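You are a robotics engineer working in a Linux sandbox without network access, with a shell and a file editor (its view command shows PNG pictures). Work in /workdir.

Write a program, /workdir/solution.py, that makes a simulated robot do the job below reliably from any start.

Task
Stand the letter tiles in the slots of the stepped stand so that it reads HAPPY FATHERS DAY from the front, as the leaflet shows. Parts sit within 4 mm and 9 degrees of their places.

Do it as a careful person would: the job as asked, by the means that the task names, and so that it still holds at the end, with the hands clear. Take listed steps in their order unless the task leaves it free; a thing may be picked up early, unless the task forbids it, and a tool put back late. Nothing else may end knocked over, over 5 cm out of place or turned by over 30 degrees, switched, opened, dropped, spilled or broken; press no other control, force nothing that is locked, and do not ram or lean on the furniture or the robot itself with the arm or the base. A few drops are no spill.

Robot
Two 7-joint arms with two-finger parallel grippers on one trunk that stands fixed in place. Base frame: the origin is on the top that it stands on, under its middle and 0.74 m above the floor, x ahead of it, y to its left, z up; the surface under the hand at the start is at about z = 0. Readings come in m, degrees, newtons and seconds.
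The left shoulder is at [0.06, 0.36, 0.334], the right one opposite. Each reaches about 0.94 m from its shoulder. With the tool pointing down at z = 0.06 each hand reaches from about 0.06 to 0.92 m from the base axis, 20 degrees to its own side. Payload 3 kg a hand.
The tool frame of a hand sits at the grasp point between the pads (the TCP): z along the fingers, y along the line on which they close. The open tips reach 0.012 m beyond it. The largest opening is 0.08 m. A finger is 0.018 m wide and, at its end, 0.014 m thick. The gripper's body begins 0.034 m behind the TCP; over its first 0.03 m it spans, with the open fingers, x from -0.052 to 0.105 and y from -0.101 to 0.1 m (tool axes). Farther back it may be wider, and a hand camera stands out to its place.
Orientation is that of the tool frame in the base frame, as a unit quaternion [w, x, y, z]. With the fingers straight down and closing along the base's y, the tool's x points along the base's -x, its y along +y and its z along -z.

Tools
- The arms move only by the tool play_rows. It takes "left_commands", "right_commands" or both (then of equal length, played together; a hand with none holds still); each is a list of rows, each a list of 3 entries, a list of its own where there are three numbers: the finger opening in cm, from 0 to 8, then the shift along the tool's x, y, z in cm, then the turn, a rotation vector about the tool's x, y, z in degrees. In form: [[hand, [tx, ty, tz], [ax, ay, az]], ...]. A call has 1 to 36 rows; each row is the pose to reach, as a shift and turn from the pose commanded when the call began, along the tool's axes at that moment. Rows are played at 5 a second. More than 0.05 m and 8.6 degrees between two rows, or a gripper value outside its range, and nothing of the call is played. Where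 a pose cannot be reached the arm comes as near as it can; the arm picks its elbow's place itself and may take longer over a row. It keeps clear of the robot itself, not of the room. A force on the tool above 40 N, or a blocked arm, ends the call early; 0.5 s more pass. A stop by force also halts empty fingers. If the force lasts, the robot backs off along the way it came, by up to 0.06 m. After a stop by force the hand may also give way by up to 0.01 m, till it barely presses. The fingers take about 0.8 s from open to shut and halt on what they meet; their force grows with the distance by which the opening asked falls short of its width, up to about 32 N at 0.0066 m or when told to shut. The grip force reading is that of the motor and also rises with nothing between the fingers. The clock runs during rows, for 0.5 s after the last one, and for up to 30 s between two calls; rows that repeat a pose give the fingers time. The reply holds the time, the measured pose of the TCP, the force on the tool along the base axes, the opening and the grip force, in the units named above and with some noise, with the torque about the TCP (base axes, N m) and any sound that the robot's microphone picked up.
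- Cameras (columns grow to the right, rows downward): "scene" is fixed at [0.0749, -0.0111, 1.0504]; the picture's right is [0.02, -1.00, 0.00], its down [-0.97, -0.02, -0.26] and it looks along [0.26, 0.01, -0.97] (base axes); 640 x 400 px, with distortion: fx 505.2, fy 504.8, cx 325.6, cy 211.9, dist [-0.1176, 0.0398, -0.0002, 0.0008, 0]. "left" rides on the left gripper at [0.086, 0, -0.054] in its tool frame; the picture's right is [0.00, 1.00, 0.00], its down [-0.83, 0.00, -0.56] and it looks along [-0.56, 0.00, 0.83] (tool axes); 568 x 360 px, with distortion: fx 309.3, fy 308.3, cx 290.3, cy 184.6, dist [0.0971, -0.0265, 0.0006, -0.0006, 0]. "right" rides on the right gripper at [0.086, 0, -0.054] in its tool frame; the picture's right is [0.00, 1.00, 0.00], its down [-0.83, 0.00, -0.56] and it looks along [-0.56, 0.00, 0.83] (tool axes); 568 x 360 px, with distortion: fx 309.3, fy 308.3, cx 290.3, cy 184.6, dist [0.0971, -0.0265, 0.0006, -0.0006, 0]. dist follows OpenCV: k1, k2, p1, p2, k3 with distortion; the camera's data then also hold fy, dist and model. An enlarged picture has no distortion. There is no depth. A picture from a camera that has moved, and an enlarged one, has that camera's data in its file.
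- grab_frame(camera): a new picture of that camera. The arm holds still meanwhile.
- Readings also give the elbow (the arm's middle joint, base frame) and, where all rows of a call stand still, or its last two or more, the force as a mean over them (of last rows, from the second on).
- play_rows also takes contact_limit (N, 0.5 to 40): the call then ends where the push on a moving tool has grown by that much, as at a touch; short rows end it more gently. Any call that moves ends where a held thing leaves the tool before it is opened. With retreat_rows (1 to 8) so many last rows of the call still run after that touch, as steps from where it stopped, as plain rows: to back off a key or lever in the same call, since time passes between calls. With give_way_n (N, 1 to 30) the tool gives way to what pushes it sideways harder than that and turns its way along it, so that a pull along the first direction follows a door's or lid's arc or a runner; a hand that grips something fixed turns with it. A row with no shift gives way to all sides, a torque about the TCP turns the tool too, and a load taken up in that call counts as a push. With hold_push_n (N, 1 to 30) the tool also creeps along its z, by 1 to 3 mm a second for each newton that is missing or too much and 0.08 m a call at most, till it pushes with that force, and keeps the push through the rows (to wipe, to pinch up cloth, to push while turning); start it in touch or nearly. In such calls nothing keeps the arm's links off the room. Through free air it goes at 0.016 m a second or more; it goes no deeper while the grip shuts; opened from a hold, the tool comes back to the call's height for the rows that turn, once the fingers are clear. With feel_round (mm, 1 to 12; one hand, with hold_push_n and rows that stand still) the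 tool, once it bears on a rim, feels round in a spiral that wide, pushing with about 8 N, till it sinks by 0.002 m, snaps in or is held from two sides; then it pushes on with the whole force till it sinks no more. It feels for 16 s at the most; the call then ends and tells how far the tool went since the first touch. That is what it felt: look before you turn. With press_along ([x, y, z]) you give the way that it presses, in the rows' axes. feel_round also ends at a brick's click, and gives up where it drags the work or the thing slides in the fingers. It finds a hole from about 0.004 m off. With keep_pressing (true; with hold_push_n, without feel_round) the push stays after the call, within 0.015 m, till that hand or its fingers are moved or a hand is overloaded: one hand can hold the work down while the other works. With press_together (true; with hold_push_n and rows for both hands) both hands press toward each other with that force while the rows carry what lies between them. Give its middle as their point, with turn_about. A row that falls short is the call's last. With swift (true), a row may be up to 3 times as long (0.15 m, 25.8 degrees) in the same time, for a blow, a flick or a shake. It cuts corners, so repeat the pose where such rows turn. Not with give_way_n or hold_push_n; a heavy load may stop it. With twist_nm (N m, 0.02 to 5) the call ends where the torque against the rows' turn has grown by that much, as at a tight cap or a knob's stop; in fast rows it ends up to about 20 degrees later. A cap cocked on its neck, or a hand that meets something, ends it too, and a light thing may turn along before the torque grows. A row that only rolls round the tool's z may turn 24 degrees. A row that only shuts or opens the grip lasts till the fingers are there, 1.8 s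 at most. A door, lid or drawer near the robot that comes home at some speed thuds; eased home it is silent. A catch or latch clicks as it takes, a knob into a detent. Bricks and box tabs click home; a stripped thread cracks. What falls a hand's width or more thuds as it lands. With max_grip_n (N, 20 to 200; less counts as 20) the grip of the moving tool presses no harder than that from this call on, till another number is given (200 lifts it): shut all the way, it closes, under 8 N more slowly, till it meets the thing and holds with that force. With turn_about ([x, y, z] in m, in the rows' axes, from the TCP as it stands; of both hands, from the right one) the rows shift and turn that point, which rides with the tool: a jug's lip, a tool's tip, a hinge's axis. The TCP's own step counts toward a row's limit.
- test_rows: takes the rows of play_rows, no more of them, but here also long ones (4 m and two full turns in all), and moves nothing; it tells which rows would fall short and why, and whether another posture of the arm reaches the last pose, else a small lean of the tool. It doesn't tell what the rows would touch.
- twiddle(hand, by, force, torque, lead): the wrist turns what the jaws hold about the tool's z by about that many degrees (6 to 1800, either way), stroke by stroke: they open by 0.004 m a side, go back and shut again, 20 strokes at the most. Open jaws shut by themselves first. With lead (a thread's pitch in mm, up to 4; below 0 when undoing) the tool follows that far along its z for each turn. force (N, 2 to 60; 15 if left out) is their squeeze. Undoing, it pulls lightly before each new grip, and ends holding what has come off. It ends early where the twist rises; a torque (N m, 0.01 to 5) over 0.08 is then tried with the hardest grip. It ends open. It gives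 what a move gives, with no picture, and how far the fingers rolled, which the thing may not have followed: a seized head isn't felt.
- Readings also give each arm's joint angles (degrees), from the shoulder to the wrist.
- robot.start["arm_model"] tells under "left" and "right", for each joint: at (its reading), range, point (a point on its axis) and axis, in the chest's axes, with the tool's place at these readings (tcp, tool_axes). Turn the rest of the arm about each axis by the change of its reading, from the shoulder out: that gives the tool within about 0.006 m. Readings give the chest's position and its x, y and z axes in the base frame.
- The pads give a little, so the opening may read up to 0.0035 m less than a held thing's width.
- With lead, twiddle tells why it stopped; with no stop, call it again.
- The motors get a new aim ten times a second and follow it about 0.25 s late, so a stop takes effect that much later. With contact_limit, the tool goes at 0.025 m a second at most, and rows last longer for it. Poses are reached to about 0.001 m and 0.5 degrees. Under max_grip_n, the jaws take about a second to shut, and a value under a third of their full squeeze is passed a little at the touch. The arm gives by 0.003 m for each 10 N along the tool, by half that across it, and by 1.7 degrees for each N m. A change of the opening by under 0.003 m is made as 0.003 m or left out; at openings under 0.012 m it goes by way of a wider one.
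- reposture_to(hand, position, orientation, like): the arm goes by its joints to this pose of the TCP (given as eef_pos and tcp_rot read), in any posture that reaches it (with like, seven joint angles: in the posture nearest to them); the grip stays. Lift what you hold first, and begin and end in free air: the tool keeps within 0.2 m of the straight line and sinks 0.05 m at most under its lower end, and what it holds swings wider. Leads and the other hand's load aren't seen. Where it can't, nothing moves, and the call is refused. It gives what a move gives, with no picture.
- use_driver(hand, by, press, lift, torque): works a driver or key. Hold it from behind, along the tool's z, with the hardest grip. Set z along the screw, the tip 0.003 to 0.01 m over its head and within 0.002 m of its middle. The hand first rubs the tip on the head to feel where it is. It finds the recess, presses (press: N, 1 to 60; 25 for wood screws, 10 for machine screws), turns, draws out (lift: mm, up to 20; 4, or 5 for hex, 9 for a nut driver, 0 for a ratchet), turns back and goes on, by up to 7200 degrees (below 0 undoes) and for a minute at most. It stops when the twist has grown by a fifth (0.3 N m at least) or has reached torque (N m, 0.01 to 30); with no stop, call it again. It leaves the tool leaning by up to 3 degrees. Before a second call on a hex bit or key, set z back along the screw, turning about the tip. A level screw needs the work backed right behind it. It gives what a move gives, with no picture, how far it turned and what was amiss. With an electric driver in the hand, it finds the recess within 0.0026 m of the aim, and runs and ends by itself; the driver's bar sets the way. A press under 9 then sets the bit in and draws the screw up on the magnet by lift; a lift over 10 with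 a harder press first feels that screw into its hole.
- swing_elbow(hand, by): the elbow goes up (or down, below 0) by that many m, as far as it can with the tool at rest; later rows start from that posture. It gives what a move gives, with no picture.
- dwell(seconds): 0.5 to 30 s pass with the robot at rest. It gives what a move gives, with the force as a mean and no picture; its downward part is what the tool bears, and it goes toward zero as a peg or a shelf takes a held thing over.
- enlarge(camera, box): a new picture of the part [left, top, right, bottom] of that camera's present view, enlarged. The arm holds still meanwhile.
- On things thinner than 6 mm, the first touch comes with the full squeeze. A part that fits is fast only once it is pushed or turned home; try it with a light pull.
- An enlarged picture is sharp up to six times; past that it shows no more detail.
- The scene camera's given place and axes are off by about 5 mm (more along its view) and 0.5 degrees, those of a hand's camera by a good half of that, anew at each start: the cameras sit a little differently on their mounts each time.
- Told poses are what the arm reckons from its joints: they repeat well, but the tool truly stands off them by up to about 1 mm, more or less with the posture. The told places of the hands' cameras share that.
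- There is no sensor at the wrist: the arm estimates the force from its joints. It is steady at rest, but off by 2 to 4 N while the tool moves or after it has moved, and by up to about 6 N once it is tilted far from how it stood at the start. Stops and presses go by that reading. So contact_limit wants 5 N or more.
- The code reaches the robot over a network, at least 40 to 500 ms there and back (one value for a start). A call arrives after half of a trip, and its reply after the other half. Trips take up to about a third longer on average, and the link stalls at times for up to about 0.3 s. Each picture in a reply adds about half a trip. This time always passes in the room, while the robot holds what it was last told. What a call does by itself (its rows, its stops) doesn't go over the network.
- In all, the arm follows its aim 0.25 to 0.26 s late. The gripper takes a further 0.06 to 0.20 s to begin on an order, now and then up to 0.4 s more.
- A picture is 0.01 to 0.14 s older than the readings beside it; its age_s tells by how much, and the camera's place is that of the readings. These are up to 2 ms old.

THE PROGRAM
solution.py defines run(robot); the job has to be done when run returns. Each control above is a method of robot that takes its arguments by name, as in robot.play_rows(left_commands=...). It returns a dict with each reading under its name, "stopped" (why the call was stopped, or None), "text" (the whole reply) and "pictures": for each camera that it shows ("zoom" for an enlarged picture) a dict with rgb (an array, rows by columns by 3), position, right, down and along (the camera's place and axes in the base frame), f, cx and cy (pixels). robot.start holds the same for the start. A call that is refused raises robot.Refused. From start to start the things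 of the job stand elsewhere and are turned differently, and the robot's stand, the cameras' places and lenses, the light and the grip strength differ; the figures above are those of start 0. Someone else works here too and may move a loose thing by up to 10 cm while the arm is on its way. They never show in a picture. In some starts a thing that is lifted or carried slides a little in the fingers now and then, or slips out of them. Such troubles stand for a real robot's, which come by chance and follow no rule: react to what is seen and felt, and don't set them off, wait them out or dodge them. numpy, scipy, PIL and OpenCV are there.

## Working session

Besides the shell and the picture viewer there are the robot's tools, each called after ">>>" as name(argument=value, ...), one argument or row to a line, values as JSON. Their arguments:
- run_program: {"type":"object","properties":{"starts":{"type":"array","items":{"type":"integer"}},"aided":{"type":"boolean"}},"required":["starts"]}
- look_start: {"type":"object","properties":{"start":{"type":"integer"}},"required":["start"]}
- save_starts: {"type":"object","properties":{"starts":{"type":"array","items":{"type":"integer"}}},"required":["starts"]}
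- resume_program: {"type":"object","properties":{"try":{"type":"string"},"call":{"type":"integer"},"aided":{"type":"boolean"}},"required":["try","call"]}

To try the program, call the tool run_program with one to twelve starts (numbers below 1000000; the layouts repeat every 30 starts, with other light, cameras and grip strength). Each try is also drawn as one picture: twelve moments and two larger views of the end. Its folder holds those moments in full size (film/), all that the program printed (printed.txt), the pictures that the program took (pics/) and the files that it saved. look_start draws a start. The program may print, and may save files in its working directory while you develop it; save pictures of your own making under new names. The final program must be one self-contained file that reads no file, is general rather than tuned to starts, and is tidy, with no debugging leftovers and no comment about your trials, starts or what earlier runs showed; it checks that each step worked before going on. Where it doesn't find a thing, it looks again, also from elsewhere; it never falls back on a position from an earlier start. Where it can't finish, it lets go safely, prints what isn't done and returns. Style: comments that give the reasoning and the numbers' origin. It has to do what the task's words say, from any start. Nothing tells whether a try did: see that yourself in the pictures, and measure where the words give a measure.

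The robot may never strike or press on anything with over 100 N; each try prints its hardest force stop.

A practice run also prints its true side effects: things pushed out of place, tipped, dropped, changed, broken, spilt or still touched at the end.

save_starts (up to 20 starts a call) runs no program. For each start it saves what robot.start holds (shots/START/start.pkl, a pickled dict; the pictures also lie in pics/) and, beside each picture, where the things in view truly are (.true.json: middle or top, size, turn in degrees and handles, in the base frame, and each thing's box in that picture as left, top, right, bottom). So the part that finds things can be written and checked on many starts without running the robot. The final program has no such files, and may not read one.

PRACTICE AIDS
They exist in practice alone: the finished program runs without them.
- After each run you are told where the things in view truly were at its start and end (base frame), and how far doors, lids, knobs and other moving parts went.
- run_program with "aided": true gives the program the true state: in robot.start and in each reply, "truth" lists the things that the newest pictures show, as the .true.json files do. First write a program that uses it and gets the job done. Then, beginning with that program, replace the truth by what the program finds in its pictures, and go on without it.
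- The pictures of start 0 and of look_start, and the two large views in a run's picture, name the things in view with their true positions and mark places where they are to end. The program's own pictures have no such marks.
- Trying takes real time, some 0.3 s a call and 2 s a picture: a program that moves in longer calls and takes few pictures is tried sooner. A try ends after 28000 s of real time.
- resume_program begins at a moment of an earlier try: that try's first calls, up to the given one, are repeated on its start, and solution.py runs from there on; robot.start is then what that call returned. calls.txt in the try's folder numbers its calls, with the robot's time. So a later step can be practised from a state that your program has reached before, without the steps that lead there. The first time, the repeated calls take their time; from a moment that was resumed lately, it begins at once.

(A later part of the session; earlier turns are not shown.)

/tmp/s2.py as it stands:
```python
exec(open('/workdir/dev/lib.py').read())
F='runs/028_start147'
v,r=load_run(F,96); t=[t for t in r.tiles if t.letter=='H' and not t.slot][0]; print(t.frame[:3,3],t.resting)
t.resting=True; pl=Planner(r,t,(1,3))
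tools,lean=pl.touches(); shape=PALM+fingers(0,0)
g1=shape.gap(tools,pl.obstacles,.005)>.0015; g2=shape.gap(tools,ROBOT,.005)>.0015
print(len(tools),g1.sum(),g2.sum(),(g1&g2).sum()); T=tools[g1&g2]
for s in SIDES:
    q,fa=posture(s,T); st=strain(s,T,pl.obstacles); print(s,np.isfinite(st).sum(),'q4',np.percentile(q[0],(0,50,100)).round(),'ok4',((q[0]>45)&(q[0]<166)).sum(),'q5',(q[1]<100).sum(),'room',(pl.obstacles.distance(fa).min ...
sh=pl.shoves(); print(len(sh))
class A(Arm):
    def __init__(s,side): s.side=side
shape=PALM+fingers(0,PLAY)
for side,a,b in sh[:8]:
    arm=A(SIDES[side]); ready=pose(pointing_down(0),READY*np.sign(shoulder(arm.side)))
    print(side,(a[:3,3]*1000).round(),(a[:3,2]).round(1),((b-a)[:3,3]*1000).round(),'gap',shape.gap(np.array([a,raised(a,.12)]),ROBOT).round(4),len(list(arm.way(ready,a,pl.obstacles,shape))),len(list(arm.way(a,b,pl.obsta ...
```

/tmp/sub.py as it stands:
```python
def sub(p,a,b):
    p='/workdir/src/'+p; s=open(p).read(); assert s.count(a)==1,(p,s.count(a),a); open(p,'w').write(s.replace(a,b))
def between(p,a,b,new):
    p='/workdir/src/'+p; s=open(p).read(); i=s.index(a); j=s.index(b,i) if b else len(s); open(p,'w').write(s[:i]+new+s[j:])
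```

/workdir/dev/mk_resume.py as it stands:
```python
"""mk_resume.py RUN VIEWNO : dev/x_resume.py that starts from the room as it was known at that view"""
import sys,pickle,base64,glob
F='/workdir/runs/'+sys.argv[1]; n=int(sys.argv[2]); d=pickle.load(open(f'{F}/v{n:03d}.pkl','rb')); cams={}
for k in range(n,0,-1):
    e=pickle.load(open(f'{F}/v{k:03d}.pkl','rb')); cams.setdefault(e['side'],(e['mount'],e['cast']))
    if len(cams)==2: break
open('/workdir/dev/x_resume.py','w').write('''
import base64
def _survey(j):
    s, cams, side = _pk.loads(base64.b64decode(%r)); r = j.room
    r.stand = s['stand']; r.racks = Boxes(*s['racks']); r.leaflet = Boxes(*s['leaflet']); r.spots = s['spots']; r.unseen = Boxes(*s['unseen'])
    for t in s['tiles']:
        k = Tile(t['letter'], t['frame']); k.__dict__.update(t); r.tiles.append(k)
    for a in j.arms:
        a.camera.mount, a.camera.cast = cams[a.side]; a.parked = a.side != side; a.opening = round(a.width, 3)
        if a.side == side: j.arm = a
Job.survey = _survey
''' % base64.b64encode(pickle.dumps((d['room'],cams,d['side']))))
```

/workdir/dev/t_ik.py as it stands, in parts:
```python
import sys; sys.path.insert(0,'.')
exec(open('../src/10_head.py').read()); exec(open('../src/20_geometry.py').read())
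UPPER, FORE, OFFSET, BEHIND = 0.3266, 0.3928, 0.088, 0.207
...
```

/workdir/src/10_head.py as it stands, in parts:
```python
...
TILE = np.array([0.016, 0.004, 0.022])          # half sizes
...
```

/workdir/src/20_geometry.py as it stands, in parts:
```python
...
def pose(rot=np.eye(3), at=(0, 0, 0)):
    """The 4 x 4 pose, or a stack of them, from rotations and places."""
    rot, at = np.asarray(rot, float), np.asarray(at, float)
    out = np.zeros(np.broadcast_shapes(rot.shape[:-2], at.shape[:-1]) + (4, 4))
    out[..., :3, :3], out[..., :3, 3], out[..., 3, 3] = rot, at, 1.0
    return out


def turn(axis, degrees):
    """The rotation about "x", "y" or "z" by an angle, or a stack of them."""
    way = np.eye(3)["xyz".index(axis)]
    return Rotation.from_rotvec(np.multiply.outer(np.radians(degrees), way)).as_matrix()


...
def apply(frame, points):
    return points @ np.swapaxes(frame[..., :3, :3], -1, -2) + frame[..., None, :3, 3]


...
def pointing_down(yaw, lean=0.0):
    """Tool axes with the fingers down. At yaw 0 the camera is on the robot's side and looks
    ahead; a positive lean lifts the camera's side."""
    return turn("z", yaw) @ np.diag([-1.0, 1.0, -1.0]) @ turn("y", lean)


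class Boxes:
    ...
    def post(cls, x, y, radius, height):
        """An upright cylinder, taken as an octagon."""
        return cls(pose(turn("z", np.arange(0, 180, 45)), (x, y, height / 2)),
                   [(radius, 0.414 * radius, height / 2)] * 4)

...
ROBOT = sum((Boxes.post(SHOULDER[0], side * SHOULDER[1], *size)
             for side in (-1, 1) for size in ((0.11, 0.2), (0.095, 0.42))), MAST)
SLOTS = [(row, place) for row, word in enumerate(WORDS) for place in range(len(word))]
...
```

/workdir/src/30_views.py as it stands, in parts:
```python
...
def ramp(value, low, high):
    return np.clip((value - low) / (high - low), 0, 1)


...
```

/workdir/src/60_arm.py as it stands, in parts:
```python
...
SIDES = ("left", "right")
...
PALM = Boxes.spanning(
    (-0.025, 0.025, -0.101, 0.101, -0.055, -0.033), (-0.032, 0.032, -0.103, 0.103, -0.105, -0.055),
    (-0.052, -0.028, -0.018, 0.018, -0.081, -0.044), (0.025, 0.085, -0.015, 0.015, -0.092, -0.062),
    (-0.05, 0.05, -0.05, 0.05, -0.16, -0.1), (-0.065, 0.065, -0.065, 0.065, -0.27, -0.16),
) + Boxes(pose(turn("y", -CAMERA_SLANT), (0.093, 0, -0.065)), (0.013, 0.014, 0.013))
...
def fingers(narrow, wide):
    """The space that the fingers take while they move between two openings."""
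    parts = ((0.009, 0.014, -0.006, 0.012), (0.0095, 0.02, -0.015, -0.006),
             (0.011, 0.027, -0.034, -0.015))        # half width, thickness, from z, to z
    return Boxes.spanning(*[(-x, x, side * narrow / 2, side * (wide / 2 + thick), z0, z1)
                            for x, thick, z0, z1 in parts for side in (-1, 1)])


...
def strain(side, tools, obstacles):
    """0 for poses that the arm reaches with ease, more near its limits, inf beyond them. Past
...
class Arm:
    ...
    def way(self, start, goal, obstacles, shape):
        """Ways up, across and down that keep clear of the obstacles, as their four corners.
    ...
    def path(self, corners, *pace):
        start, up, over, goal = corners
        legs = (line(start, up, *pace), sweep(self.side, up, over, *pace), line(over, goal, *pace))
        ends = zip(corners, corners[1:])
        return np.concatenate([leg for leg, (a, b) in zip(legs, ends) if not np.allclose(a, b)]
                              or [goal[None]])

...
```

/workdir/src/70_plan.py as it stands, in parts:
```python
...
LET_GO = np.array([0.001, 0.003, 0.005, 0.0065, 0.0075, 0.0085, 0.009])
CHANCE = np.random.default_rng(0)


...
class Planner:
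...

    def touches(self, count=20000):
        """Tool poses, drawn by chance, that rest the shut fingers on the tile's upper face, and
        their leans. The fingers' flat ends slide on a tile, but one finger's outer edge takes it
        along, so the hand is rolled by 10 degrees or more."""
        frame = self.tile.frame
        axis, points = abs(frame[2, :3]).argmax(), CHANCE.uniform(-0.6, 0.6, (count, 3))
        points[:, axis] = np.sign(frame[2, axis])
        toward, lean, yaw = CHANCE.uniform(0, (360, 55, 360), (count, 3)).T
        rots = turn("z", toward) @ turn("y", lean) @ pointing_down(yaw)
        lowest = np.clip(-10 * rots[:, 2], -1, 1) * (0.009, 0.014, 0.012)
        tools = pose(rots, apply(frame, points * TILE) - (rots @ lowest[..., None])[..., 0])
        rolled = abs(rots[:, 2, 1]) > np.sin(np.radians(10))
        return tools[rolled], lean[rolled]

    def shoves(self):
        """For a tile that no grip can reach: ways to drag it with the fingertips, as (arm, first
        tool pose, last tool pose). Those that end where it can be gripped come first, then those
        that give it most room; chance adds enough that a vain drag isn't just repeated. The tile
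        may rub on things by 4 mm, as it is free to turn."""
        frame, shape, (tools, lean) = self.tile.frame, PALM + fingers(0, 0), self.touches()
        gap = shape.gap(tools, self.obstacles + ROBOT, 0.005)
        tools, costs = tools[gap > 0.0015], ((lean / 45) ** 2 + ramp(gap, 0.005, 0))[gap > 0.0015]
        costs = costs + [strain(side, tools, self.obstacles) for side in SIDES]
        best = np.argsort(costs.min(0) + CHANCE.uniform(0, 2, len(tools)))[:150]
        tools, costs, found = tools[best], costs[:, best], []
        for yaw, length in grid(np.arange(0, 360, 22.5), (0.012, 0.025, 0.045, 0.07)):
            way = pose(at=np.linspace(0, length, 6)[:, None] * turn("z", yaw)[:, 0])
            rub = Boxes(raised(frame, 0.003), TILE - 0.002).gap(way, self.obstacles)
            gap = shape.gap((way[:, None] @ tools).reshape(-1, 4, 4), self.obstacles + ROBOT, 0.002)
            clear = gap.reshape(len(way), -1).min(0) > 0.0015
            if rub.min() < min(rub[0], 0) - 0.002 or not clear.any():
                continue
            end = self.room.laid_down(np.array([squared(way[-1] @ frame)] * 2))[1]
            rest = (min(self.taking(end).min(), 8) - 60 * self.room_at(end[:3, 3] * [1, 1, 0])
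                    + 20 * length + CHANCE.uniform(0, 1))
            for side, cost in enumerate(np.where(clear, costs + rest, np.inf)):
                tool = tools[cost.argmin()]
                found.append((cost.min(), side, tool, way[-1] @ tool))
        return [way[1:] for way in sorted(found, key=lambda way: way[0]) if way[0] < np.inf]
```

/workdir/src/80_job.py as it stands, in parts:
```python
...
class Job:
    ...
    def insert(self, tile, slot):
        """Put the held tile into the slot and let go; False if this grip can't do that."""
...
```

```bash
cd /workdir && cat > /tmp/e4.py <<'E'
import sys; sys.path.insert(0,'/tmp')
from sub import *
P='70_plan.py'; G='20_geometry.py'
sub(G,'''        """An upright cylinder, taken as an octagon."""
        return cls(pose(turn("z", np.arange(0, 180, 45)), (x, y, height / 2)),
                   [(radius, 0.414 * radius, height / 2)] * 4)''','''        """An upright cylinder, taken as a prism of twelve sides."""
        return cls(pose(turn("z", np.arange(0, 180, 30)), (x, y, height / 2)),
                   [(radius, np.tan(np.pi / 12) * radius, height / 2)] * 6)''')
sub(G,'((0.11, 0.2), (0.095, 0.42))','((0.106, 0.2), (0.092, 0.42))')
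between(P,'    def touches(','    def shoves','''    def touches(self, count=20000):
        """Tool poses, drawn by chance, that rest the shut fingers on the tile's upper face, and
        their costs for each arm. The fingers' flat ends slide on a tile, but one finger's outer
        edge takes it along, so the hand is rolled by 10 degrees or more."""
        frame = self.tile.frame
        axis, points = abs(frame[2, :3]).argmax(), CHANCE.uniform(-0.6, 0.6, (count, 3))
        points[:, axis] = np.sign(frame[2, axis])
        toward, lean, yaw = CHANCE.uniform(0, (360, 55, 360), (count, 3)).T
        rots = turn("z", toward) @ turn("y", lean) @ pointing_down(yaw)
        lowest = np.clip(-10 * rots[:, 2], -1, 1) * (0.009, 0.014, 0.012)
        tools = pose(rots, apply(frame, points * TILE) - (rots @ lowest[..., None])[..., 0])
        gap = SHUT_HAND.gap(tools, self.obstacles + ROBOT, 0.005)
        good = (gap > 0.0015) & (abs(rots[:, 2, 1]) > np.sin(np.radians(10)))
        costs = np.stack([strain(side, tools[good], self.obstacles) for side in SIDES], 1)
        return tools[good], costs + ((lean / 45) ** 2 + ramp(gap, 0.005, 0))[good, None]

''')
between(P,'        frame, shape, (tools, lean) =','        for yaw, length in grid','''        frame, draws, found = self.tile.frame, [], []
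        # In a tight corner, only one pose in 10000 may be possible.
        while len(draws) < 20 and sum(np.isfinite(costs).sum() for _, costs in draws) < 150:
            draws.append(self.touches())
        tools, costs = map(np.concatenate, zip(*draws))
        best = np.argsort(costs.min(1) + CHANCE.uniform(0, 2, len(tools)))[:150]
        tools, costs = tools[best], costs[best].T
''')
sub(P,'''            gap = shape.gap((way[:, None] @ tools).reshape(-1, 4, 4), self.obstacles + ROBOT, 0.002)
''','''            moving = (way[:, None] @ tools).reshape(-1, 4, 4)
            gap = SHUT_HAND.gap(moving, self.obstacles + ROBOT, 0.002)
''')
sub(P,'''            for side, cost in enumerate(np.where(clear, costs + rest, np.inf)):
''','''            after = [strain(side, way[-1] @ tools, self.obstacles) for side in SIDES]
            for side, cost in enumerate(np.where(clear, costs + after + rest, np.inf)):
''')
sub(P,'''CHANCE = np.random.default_rng(0)
''','''SHUT_HAND = PALM + fingers(0, 0)
CHANCE = np.random.default_rng(0)
''')
E
python3 /tmp/e4.py; sed -i '/^tools,lean=pl.touches/,/^    q,fa=posture/d; s/^sh=pl.shoves(); print(len(sh))/t0=time.time(); sh=pl.shoves(); print(len(sh),time.time()-t0)/' /tmp/s2.py; python3 /tmp/s2.py; python3 dev/mk_resume.py 028_start147 89; sh dev/build.sh dev/x_resume.py; grep -n ' 100[0-9]\.' runs/028_start147/calls.txt | head
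```

```text
[0.183 0.391 0.004] False
55 33.98373770713806
1 [192. 395.  25.] [-0.6  0.2 -0.8] [18. 18.  0.] gap [0.007 0.01 ] 5 5 [  60.   45.   60. -133.]
1 [192. 395.  25.] [-0.6  0.2 -0.8] [23. 10.  0.] gap [0.007 0.01 ] 5 5 [  60.   45.   60. -133.]
0 [177. 411.  25.] [-0.6 -0.6 -0.6] [27. 65.  0.] gap [0. 0.] 3 5 [164.  14.  52.  11.]
0 [177. 411.  25.] [-0.6 -0.6 -0.6] [17. 42.  0.] gap [0. 0.] 3 5 [164.  14.  52.  11.]
0 [177. 411.  25.] [-0.6 -0.6 -0.6] [32. 32.  0.] gap [0. 0.] 3 3 [164.  14.  52.  11.]
0 [177. 411.  25.] [-0.6 -0.6 -0.6] [ 0. 70.  0.] gap [0. 0.] 3 5 [164.  14.  52.  11.]
0 [177. 411.  25.] [-0.6 -0.6 -0.6] [18. 18.  0.] gap [0. 0.] 3 5 [164.  14.  52.  11.]
0 [177. 411.  25.] [-0.6 -0.6 -0.6] [23. 10.  0.] gap [0. 0.] 3 5 [164.  14.  52.  11.]
2000 solution.py
519:519 1000.2 s play_rows
520:520 1001.0 s play_rows
521:521 1001.3 s test_rows
522:522 1005.1 s play_rows
523:523 1005.2 s grab_frame
524:524 1008.6 s test_rows
```

```bash
cd /workdir && ls && tail -30 solution.py | cut -c1-200 && awk 'length>100' src/*.py | head && wc -l src/*.py
```

```text
dev
pics
runs
shots
solution.py
src
src_v2
start0
tab.py
_wrap(Job, 'find', lambda r, j, t: _log('FOUND', t.letter, _P(t.frame), t.read, _true(t.frame)))
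_wrap(Job, 'shove', lambda r, j, p: _log('SHOVE', r, _P(p.tile.frame)))
_wrap(Arm, 'feel_round', lambda r, a: _log('  felt round'))
_rel = Job.release
def _release(j, tile, place): _log('  release', _d(place, j.arm.tool @ j.arm.load.frames[0])); return _rel(j, tile, place)
Job.release = _release
_init = Job.__init__
def _ji(s, robot): _init(s, robot); _S['job'] = s
Job.__init__ = _ji
_mi = Mishap.__init__
def _m(s, text): _mi(s, text); _log('MISHAP', text)
Mishap.__init__ = _m
_run = run
def run(robot):
    try: _run(_Robot(robot))
    except Exception: print(_tb.format_exc()[-900:])
    _pk.dump(_state(_S['job'].room), open('room.pkl', 'wb'))
    print('clock %.0f cpu %.0f pics %d' % (_S['clock'], _time.process_time() - _S['cpu'], _S['n']))
_wrap(Job, 'make_way', lambda r, j, p: _log('MAKE_WAY', r[1] and r[0].tile.letter))

import base64
def _survey(j):
    s, cams, side = _pk.loads(base64.b64decode(b'gASV/CEAAAAAAAB9lCiMBXN0YW5klIwWbnVtcHkuX2NvcmUubXVsdGlhcnJheZSMDF9yZWNvbnN0cnVjdJSTlIwFbnVtcHmUjAduZGFycmF5lJOUSwCFlEMBYpSHlFKUKEsBSwRLBIaUaAWMBWR0eXB
    r.stand = s['stand']; r.racks = Boxes(*s['racks']); r.leaflet = Boxes(*s['leaflet']); r.spots = s['spots']; r.unseen = Boxes(*s['unseen'])
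    for t in s['tiles']:
        k = Tile(t['letter'], t['frame']); k.__dict__.update(t); r.tiles.append(k)
    for a in j.arms:
        a.camera.mount, a.camera.cast = cams[a.side]; a.parked = a.side != side; a.opening = round(a.width, 3)
        if a.side == side: j.arm = a
Job.survey = _survey
   37 src/10_head.py
  162 src/20_geometry.py
  215 src/30_views.py
  160 src/40_room.py
  222 src/50_tiles.py
  110 src/55_scene.py
  264 src/60_arm.py
  187 src/70_plan.py
  557 src/80_job.py
 1914 total
```

>>> resume_program(
  try="028_start147",
  call=523,
  aided=true,
)

```text
start 147: the program ran to its end; ended at 1810 s after 400 calls; force stops 0; side effects: none; picture: runs/029_start147/film.png
truly, at the start (base frame, m): letter stand middle [0.305, 0.014, 0.039], turned -74.0 degrees; letter tile middle [0.25, 0.218, 0.027], turned -90.0 degrees; letter tile middle [0.335, -0.301, 0.027], turned -90.0 degrees; letter tile middle [0.42, 0.311, 0.027], turned -90.0 degrees; letter tile middle [0.25, -0.27, 0.027], turned -90.0 degrees; letter tile middle [0.25, 0.28, 0.027], turned -90.0 degrees; letter tile middle [0.25, -0.208, 0.027], turned -90.0 degrees; letter tile middle [0.335, 0.218, 0.027], turned -90.0 degrees; letter tile middle [0.335, -0.239, 0.027], turned -90.0 degrees; letter tile middle [0.335, 0.28, 0.027], turned -90.0 degrees; letter tile middle [0.42, -0.239, 0.027], turned -90.0 degrees; letter tile middle [0.335, 0.342, 0.027], turned -90.0 degrees; letter tile middle [0.25, -0.332, 0.027], turned -90.0 degrees; letter tile middle [0.42, 0.249, 0.027], turned -90.0 degrees; letter tile middle [0.25, 0.342, 0.027], turned -90.0 degrees; letter tile middle [0.42, -0.301, 0.027], turned -90.0 degrees
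truly, at the end (base frame, m): letter stand middle [0.305, 0.014, 0.039], turned -74.0 degrees; letter tile middle [0.297, 0.012, 0.061], turned -74.0 degrees; letter tile middle [0.274, 0.088, 0.061], turned -74.0 degrees; letter tile middle [0.352, -0.014, 0.089], turned -74.0 degrees; letter tile middle [0.341, 0.025, 0.089], turned -74.0 degrees; letter tile middle [0.364, -0.053, 0.089], turned -73.0 degrees; letter tile middle [0.263, 0.126, 0.061], turned -73.0 degrees; letter tile middle [0.253, -0.001, 0.033], turned -74.0 degrees; letter tile middle [0.286, 0.049, 0.061], turned -74.0 degrees; letter tile middle [0.319, 0.101, 0.089], turned -74.0 degrees; letter tile middle [0.308, -0.027, 0.061], turned -74.0 degrees; letter tile middle [0.319, -0.065, 0.061], turned -74.0 degrees; letter tile middle [0.33, -0.104, 0.061], turned -74.0 degrees; letter tile middle [0.242, 0.037, 0.033], turned -74.0 degrees; letter tile middle [0.33, 0.063, 0.089], turned -74.0 degrees; letter tile middle [0.265, -0.04, 0.033], turned -74.0 degrees
FATHERS, letter 4: the H needs another grip
FATHERS, letter 4: the H needs another grip
The stand reads HAPPY FATHERS DAY
clock 1810 cpu 199 pics 52
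```

View /workdir/runs/029_start147/film.png

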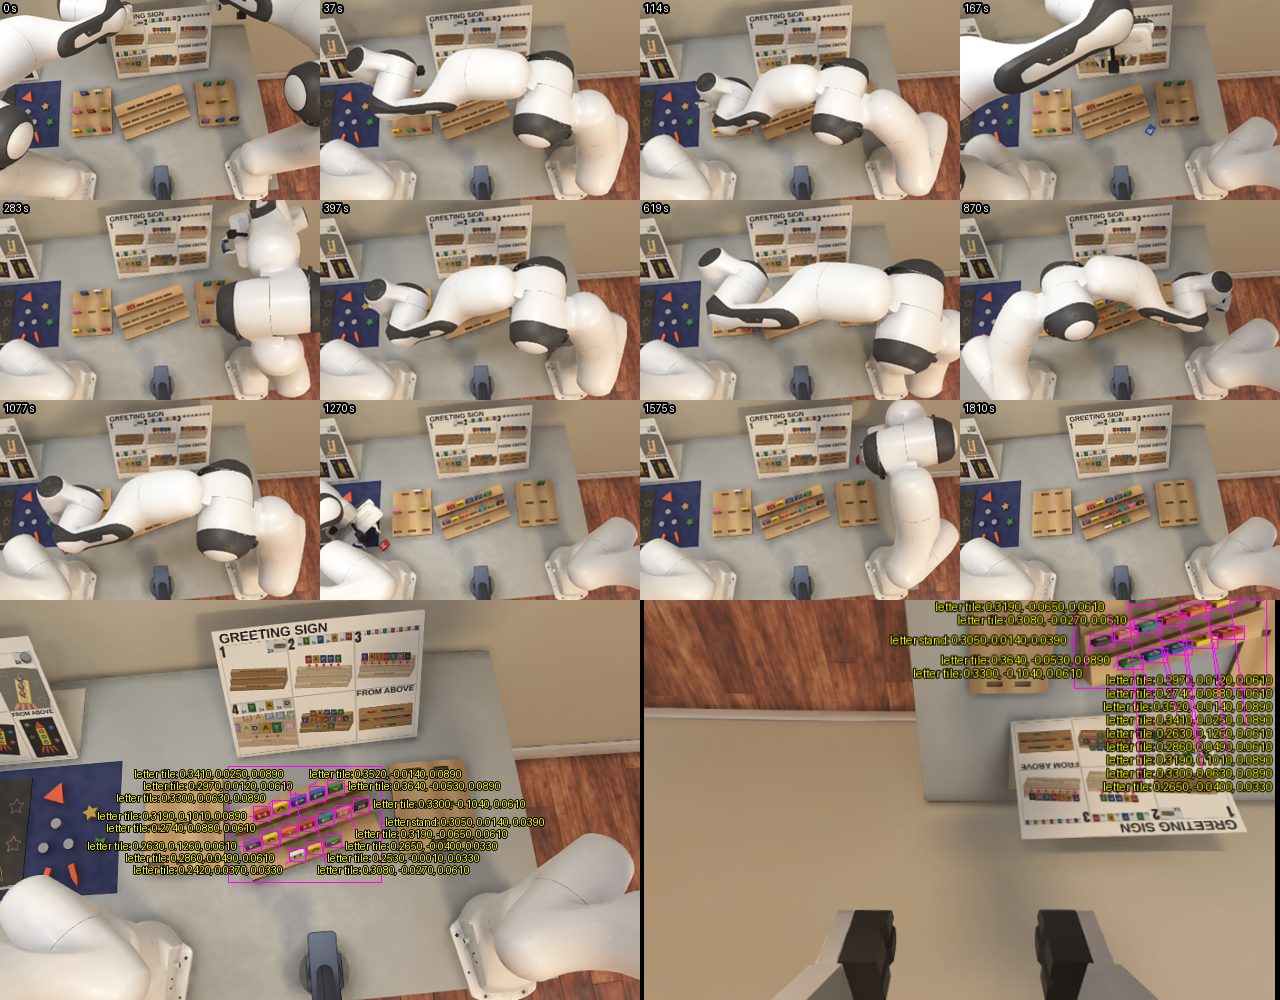

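```bash
cd /workdir && cat src/10_head.py src/20_geometry.py src/30_views.py
```

```text
"""Stand the letter tiles in the stepped stand so that it reads HAPPY FATHERS DAY.

The hand cameras are first calibrated on the stand. Then, row by row in the leaflet's order, each
tile is found by its colour, checked by its letter, gripped, measured in the fingers together with
its slot, put in under a force limit and looked at again. A tile that no single grip can take to
its slot (it stands too near the robot, or it has slipped and fallen) is first set down on the
free table, and turned upright on the way if need be.

Lengths are in metres. The tile's and the stand's own axes are: x to the reader's right, y away
from the reader, z up. Sizes of things and of the hand were measured with the robot's cameras.
"""
import collections
import contextlib
import functools
import itertools

import cv2
import numpy as np
from scipy import ndimage
from scipy.spatial.transform import Rotation

# ---------------------------------------------------------------------------------- the things

TILE = np.array([0.016, 0.004, 0.022])          # half sizes
WORDS = ("HAPPY", "FATHERS", "DAY")             # top step first, as the leaflet orders them
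STEP_TOP = (0.078, 0.050, 0.022)
STEP_Y = (0.046, 0.0, -0.046)                   # middles of the steps
STEP = np.array([0.147, 0.023])                 # half length and half depth of a step
SLOT_Y = (0.038, -0.008, -0.054)
SLOT = np.array([0.01675, 0.00475])             # half sizes: 0.75 mm of play on each side
SLOT_PITCH = 0.040
SLOT_DEPTH = 0.011
CHAMFER = 0.0014                                # a slot looks dark from this far under the step
RACK = np.array([0.1045, 0.087, 0.007])         # half sizes of the boards that the tiles come in
RACK_FLOOR = 0.005                              # height of the floor of a rack's slots
SHEET = (0.21, 0.297, 28.0)                     # the A3 leaflet: half width, height, lean (degrees)

# ------------------------------------------------------------------------------------ geometry

UP = np.array([0.0, 0.0, 1.0])
CORNERS = np.array(list(itertools.product((-1.0, 1.0), repeat=3)))


def pose(rot=np.eye(3), at=(0, 0, 0)):
    """The 4 x 4 pose, or a stack of them, from rotations and places."""
    rot, at = np.asarray(rot, float), np.asarray(at, float)
    out = np.zeros(np.broadcast_shapes(rot.shape[:-2], at.shape[:-1]) + (4, 4))
    out[..., :3, :3], out[..., :3, 3], out[..., 3, 3] = rot, at, 1.0
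    return out


def turn(axis, degrees):
    """The rotation about "x", "y" or "z" by an angle, or a stack of them."""
    way = np.eye(3)["xyz".index(axis)]
    return Rotation.from_rotvec(np.multiply.outer(np.radians(degrees), way)).as_matrix()


def nudge(step):
    """The pose for a shift (first three numbers) and a rotation vector (last three)."""
    return pose(Rotation.from_rotvec(step[..., 3:]).as_matrix(), step[..., :3])


def step_of(frame):
    """The reverse of nudge."""
    return np.r_[frame[:3, 3], Rotation.from_matrix(frame[:3, :3]).as_rotvec()]


def apply(frame, points):
    return points @ np.swapaxes(frame[..., :3, :3], -1, -2) + frame[..., None, :3, 3]


def inverse(frame):
    return np.linalg.inv(frame)


def raised(frame, height):
    return pose(at=np.multiply.outer(height, UP)) @ frame


def difference(a, b):
    """The distance and the angle (degrees) between two poses."""
    angle = Rotation.from_matrix(a[:3, :3].T @ b[:3, :3]).magnitude()
    return np.linalg.norm(a[:3, 3] - b[:3, 3]), np.degrees(angle)


def squared(frame, way=UP):
    """The pose turned as little as may be to have one of its axes along that way."""
    axes = np.r_[frame[:3, :3].T, -frame[:3, :3].T]
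    tip = Rotation.align_vectors(way, axes[(axes @ way).argmax()])[0]
    return pose(tip.as_matrix() @ frame[:3, :3], frame[:3, 3])


def yaw_of(way):
    return np.degrees(np.arctan2(way[1], way[0]))


def pointing_down(yaw, lean=0.0):
    """Tool axes with the fingers down. At yaw 0 the camera is on the robot's side and looks
    ahead; a positive lean lifts the camera's side."""
    return turn("z", yaw) @ np.diag([-1.0, 1.0, -1.0]) @ turn("y", lean)


class Boxes:
    """Oriented boxes: all that the program knows of solid things is kept in this form."""

    def __init__(self, frames=(), halves=()):
        self.frames = np.array(frames, float).reshape(-1, 4, 4)
        self.halves = np.array(halves, float).reshape(-1, 3)

    @classmethod
    def spanning(cls, *spans):
        """Boxes along the axes, each given as (x0, x1, y0, y1, z0, z1)."""
        spans = np.array(spans, float).reshape(-1, 3, 2)
        return cls(pose(at=spans.mean(2)), abs(spans[..., 1] - spans[..., 0]) / 2)

    @classmethod
    def post(cls, x, y, radius, height):
        """An upright cylinder, taken as a prism of twelve sides."""
        return cls(pose(turn("z", np.arange(0, 180, 30)), (x, y, height / 2)),
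                   [(radius, np.tan(np.pi / 12) * radius, height / 2)] * 6)

    def __add__(self, other):
        return Boxes(np.concatenate([self.frames, other.frames]),
                     np.concatenate([self.halves, other.halves]))

    def moved(self, frame):
        return Boxes(frame @ self.frames, self.halves)

    def corners(self):
        return apply(self.frames, CORNERS * self.halves[:, None]).reshape(-1, 3)

    def distance(self, points):
        """From each point to the nearest box; below 0 inside."""
        best = np.full(points.shape[:-1], np.inf)
        for frame, half in zip(self.frames, self.halves):
            out = abs((points - frame[:3, 3]) @ frame[:3, :3]) - half
            best = np.minimum(best, np.linalg.norm(np.maximum(out, 0), axis=-1)
                              + np.minimum(out.max(-1), 0))
        return best

    def first_hit(self, eye, points):
        """The share of the way from the eye to each point at which a box is met (inf: none)."""
        best = np.full(points.shape[:-1], np.inf)
        for frame, half in zip(self.frames, self.halves):
            start, way = (eye - frame[:3, 3]) @ frame[:3, :3], (points - eye) @ frame[:3, :3]
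            way = np.where(abs(way) < 1e-9, 1e-9, way)
            a, b = (-half - start) / way, (half - start) / way
            enter, leave = np.minimum(a, b).max(-1), np.maximum(a, b).min(-1)
            best = np.where((enter < leave) & (enter > 0), np.minimum(best, enter), best)
        return best

    def gap(self, frames, others, enough=0.02):
        """The least gap to the other boxes, up to `enough`, with these boxes moved to each of
        the frames. The separating axis test gives it; it never overrates a gap."""
        middles, radii = apply(frames, self.frames[:, :3, 3]), np.linalg.norm(self.halves, axis=1)
        best = np.full(len(frames), enough)
        for frame, half in zip(others.frames, others.halves):
            which, box = np.nonzero(Boxes(frame, half).distance(middles) - radii < best[:, None])
            local = inverse(frame) @ frames[which] @ self.frames[box]
            rot, at = local[:, :3, :3], local[:, :3, 3]
            rough = (abs(at) - (abs(rot) * self.halves[box, None]).sum(2) - half).max(1)
            close = rough < best[which]
            which, box, rot, at, rough = (a[close] for a in (which, box, rot, at, rough))
            own = np.swapaxes(rot, 1, 2)
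            crossed = np.cross(own[:, :, None], np.eye(3)).reshape(-1, 9, 3)
            axes = np.concatenate([own, crossed], 1)
            size = np.linalg.norm(axes, axis=2)
            apart = (abs(axes @ at[..., None])[..., 0] - abs(axes) @ half
                     - (abs(axes @ rot) * self.halves[box, None]).sum(2))
            apart = np.where(size > 1e-3, apart / np.maximum(size, 1e-3), -1.0).max(1)
            np.minimum.at(best, which, np.maximum(apart, rough))
        return best


STAND_BOXES = Boxes.spanning(*[(-STEP[0], STEP[0], y - STEP[1], y + STEP[1], 0, top)
                               for y, top in zip(STEP_Y, STEP_TOP)])
TABLE = Boxes.spanning((-0.3, 0.9, -0.9, 0.9, -0.1, 0))
SHOULDER = np.array([0.06, 0.36, 0.334])        # the left one
MAST = Boxes.post(0, 0, 0.052, 0.045) + Boxes.spanning((-0.1, 0.045, -0.037, 0.037, 0, 1.0))
# The robot keeps its hands 105 mm from the axes of its arms' feet, and 90 mm from the slimmer
# columns over them.
ROBOT = sum((Boxes.post(SHOULDER[0], side * SHOULDER[1], *size)
             for side in (-1, 1) for size in ((0.106, 0.2), (0.092, 0.42))), MAST)
SLOTS = [(row, place) for row, word in enumerate(WORDS) for place in range(len(word))]


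def letter_of(slot):
    return WORDS[slot[0]][slot[1]]


def mouth(slot):
    """The middle of a slot's opening, in the stand's axes."""
    row, place = slot
    return np.array([(place - (len(WORDS[row]) - 1) / 2) * SLOT_PITCH, SLOT_Y[row], STEP_TOP[row]])


def seat(slot):
    """The pose of a tile that is home in the slot, in the stand's axes."""
    return pose(at=mouth(slot) + UP * (TILE[2] - SLOT_DEPTH))

# ------------------------------------------------------------------- pictures and fitting poses


class Camera:
    """What is learnt about one hand camera: its true seat on the hand and its colour cast."""

    def __init__(self):
        self.mount, self.cast = np.eye(4), None


class View:
    """One picture, freed of lens distortion, with the boxes of the hand that took it."""

    def __init__(self, picture, camera, hand):
        self.camera, self.hand = camera, hand
        self.told = pose(np.c_[picture["right"], picture["down"], picture["along"]],
                         picture["position"])
        self.focal = np.array([picture["f"], picture.get("fy", picture["f"])])
        self.middle = np.array([picture["cx"], picture["cy"]])
        lens = np.eye(3)
        lens[:2, :2], lens[:2, 2] = np.diag(self.focal), self.middle
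        self.size = np.array(picture["rgb"].shape[1::-1])
        source = np.dstack(cv2.initUndistortRectifyMap(
            lens, np.array(picture.get("dist", np.zeros(5))), None, lens, tuple(self.size),
            cv2.CV_32FC1))
        self.rgb = cv2.remap(picture["rgb"].astype(np.float32), source, None, cv2.INTER_CUBIC,
                             borderMode=cv2.BORDER_REPLICATE).clip(0, 255)
        self.valid = ((source > 2) & (source < self.size - 3)).all(2).astype(np.float32)
        if camera.cast is None:         # most of its first picture is the grey table
            tones = np.log(blur(self.rgb, 2) + 1).reshape(-1, 3)
            camera.cast = np.median(tones - tones[:, 1:2], 0)

    @property
    def frame(self):
        return self.told @ self.camera.mount

    @property
    def eye(self):
        return self.frame[:3, 3]

    def project(self, points, frame=None):
        frame = self.frame if frame is None else frame
        local = (points - frame[:3, 3]) @ frame[:3, :3]
        return local[..., :2] / np.maximum(local[..., 2:], 1e-3) * self.focal + self.middle

    def at(self, image, points):
        return sample(image, self.project(points))

    def sees(self, points, solids):
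        """Whether points are in the picture, with nothing more than 1 mm in front of them."""
        way = np.linalg.norm(points - self.eye, axis=-1)
        free = (solids + self.hand).first_hit(self.eye, points) * way > way - 0.001
        return free & (self.at(self.valid, points) > 0.99)

    def depth(self, solids):
        """For each pixel, the distance along the camera's axis to the nearest of the solids."""
        frame, depth = self.frame, np.full(self.rgb.shape[:2], np.inf, np.float32)
        for box, half in zip(solids.frames, solids.halves):
            corners = self.project(apply(box, CORNERS * half))
            low = np.clip(corners.min(0), 0, self.size).astype(int)
            high = np.clip(corners.max(0) + 2, 0, self.size).astype(int)
            pixels = np.dstack(np.meshgrid(*map(np.arange, low, high)))
            rays = np.dstack([(pixels - self.middle) / self.focal, np.ones(pixels.shape[:2])])
            part = depth[low[1]:high[1], low[0]:high[0]]
            part[:] = np.minimum(part, Boxes(box, half).first_hit(self.eye, apply(frame, rays)))
        return depth

    def tones(self):
        """Logarithms of the colours without the cast: their differences don't depend on shade.
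        The 10 grey levels that are added keep the noise of dark pixels small."""
        return np.log(blur(self.rgb, 0.7) * np.exp(-self.camera.cast).astype(np.float32) + 10)

    @property
    def hue(self):
        return self.tones[..., ::2] - self.tones[..., 1:2]

    def lines(self):
        """The edges in the picture, each as a vector at twice the angle of its normal, so that
        it doesn't matter which side is brighter. All but the faintest get the length 1."""
        slopes = [cv2.Sobel(blur(self.tones, 0.6), -1, *way) / 8 for way in ((1, 0), (0, 1))]
        doubled = ((slopes[0] + 1j * slopes[1]) ** 2).mean(2)
        doubled /= cv2.dilate(abs(doubled), np.ones((5, 5))) + 0.012 ** 2
        return blur(np.dstack([doubled.real, doubled.imag]) * self.valid[..., None], 0.6) * 1.3


def blur(image, sigma):
    return cv2.GaussianBlur(image.astype(np.float32), (0, 0), sigma)


def ramp(value, low, high):
    return np.clip((value - low) / (high - low), 0, 1)


def sample(image, pixels):
    """The image between its pixels; 0 outside it. OpenCV wants the places as a small table."""
    flat = np.clip(pixels, -1e4, 1e4).astype(np.float32).reshape(-1, 2)
    table = np.concatenate([flat, np.zeros((2048 - len(flat) % 2048, 2), np.float32)])
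    values = cv2.remap(image.astype(np.float32, copy=False), table.reshape(-1, 2048, 2), None,
                       cv2.INTER_LINEAR)
    values = values.reshape((-1,) + image.shape[2:])[:len(flat)]
    return values.reshape(pixels.shape[:-1] + image.shape[2:])


def grid(*axes):
    return np.stack(np.meshgrid(*axes, indexing="ij"), -1).reshape(-1, len(axes))


def stepped(frames, steps):
    """Poses shifted along the base's axes and turned about their own middles."""
    small = nudge(steps)
    return pose(small[..., :3, :3] @ frames[..., :3, :3], frames[..., :3, 3] + steps[..., :3])


def doubts(shifts, degrees, axes=np.eye(3)):
    """How far off a pose may be: six steps, along and about three axes (the columns)."""
    return np.r_[shifts, np.radians(degrees)][:, None] * np.kron(np.eye(2), axes.T)


def level_doubt(shift, degrees):
    """For a thing that can only slide and turn on its support."""
    return doubts((shift, shift, 0), (0, 0, degrees))


def free_doubt(shift, degrees):
    return doubts([shift] * 3, [degrees] * 3)


def climb(score, seeds, doubt, keep=30, rounds=14):
    """The pose of highest score, and that score. The best seeds each climb on their own by
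    random steps that shrink, so that look-alike poses are all followed to their peaks."""
    rng = np.random.default_rng(0)
    values = np.concatenate([score(seeds[i:i + 2000]) for i in range(0, len(seeds), 2000)])
    best = seeds[np.argsort(-values)[:keep]]
    for size in np.geomspace(1, 0.1, rounds):
        steps = rng.normal(size=(len(best), 24, 6)) @ doubt * size
        steps[:, 0] = 0
        tried = stepped(np.repeat(best, 24, 0), steps.reshape(-1, 6))
        values = score(tried).reshape(len(best), 24)
        best = tried[np.arange(len(best)) * 24 + values.argmax(1)]
    return best[values.max(1).argmax()], values.max()


def edge(start, end, count, bright=(0, 0, 0)):
    """Points along an edge. Each comes with the edge's direction, a direction across it (if one
    side is special), and whether that side is known to be the brighter."""
    way = np.subtract(end, start)
    return [np.r_[start + way * t, way / np.linalg.norm(way), bright, np.any(bright)]
            for t in np.linspace(0.1, 0.9, count)]


Trace = collections.namedtuple("Trace", "points pixels normals sides found")


def trace(view, frame, outline, solids, reach):
    """Look across each visible edge point of a thing at `frame` for the edge in the picture."""
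    outline = outline[view.sees(apply(frame, outline[:, :3]), solids)]
    points = apply(frame, outline[:, :3])
    pixels = view.project(points)
    along, aside = (view.project(apply(frame, outline[:, :3] + 1e-3 * way)) - pixels
                    for way in (outline[:, 3:6], outline[:, 6:9]))
    along /= np.linalg.norm(along, axis=1, keepdims=True) + 1e-9
    normals = along[:, ::-1] * [-1, 1]
    sides = np.sign((aside * normals).sum(1))
    distance = np.linalg.norm(points - view.eye, axis=1, keepdims=True)
    span = np.maximum(2, reach * view.focal[0] / distance)
    offsets = np.arange(-span.max(initial=2) - 2, span.max(initial=2) + 2, 0.25)
    across = pixels[:, None] + offsets[:, None] * normals[:, None]
    profile = sum(sample(view.rgb, across + k * along[:, None]) for k in (-1.2, 0, 1.2)) / 3
    slope = 4 * ndimage.gaussian_filter1d(profile, 2.5, axis=1, order=1)
    strength = np.where(outline[:, 9:], sides[:, None] * slope[..., 0],
                        np.linalg.norm(slope, axis=2) / 1.7)
    before, after = np.roll(strength, 1, 1), np.roll(strength, -1, 1)
    peaks = (strength >= before) & (strength > after) & (abs(offsets) <= span)
    merit = np.where(peaks, strength * np.exp(-(offsets / span) ** 2), 0)
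    k = (np.arange(len(points)), merit.argmax(1))
    bend = np.minimum(before[k] - 2 * strength[k] + after[k], -1e-6)
    offset = offsets[k[1]] + 0.25 * np.clip(0.5 * (before[k] - after[k]) / bend, -1, 1)
    # Grain makes slopes of up to about 2 grey levels a pixel.
    return Trace(outline[:, :3], pixels + offset[:, None] * normals, normals, sides, merit[k] > 2)


def adjust(views, traces, frame, doubt, mount_doubt=np.zeros((6, 6))):
    """The pose near `frame`, and the change of the camera's mount, that lay a thing's edges on
    the traced ones; also the share of its edge points that then lie within a pixel. Blur makes
    an outline swell or shrink by some 0.3 pixels; unless fitted too, that would pass for depth."""
    def misses(x):
        thing, mount = stepped(frame, x[:6] @ doubt), nudge(x[6:12] @ mount_doubt)
        return np.concatenate([
            ((view.project(apply(thing, t.points), view.frame @ mount) - t.pixels)
             * t.normals).sum(1) + 0.3 * x[12] * t.sides for view, t in zip(views, traces)])

    free = np.r_[doubt.any(1), mount_doubt.any(1), True]
    found, x = np.concatenate([t.found for t in traces]), np.zeros(13)
    for tolerance in (16, 4, 2, 1, 0.5, 0.5):       # pixels; larger misses count less and less
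        miss = misses(x)
        slopes = np.stack([(misses(x + 0.01 * e) - miss) * 100 if used else 0 * miss
                           for e, used in zip(np.eye(13), free)], 1)
        weighted = slopes.T * found / (tolerance ** 2 + miss ** 2)
        x -= np.linalg.solve(weighted @ slopes + np.eye(13), weighted @ miss + x)
    share = (found & (abs(misses(x)) < 1)).sum() / max(len(found), 20)
    return stepped(frame, x[:6] @ doubt), nudge(x[6:12] @ mount_doubt), share


def fit(views, outline, frame, doubt, solids, reaches=(0.003, 0.0015, 0.001), prior=None):
    """Refine a pose on the pictures' edges. `outline` gives the edges that an eye can see,
    `solids` what may hide them. What the edges leave open is taken from the prior pose."""
    prior = frame if prior is None else prior
    for reach in reaches:
        traces = [trace(view, frame, outline(apply(inverse(frame), view.eye[None])[0]),
                        solids(frame), reach) for view in views]
        frame, _, share = adjust(views, traces, prior, doubt)
    return frame, share, traces
```

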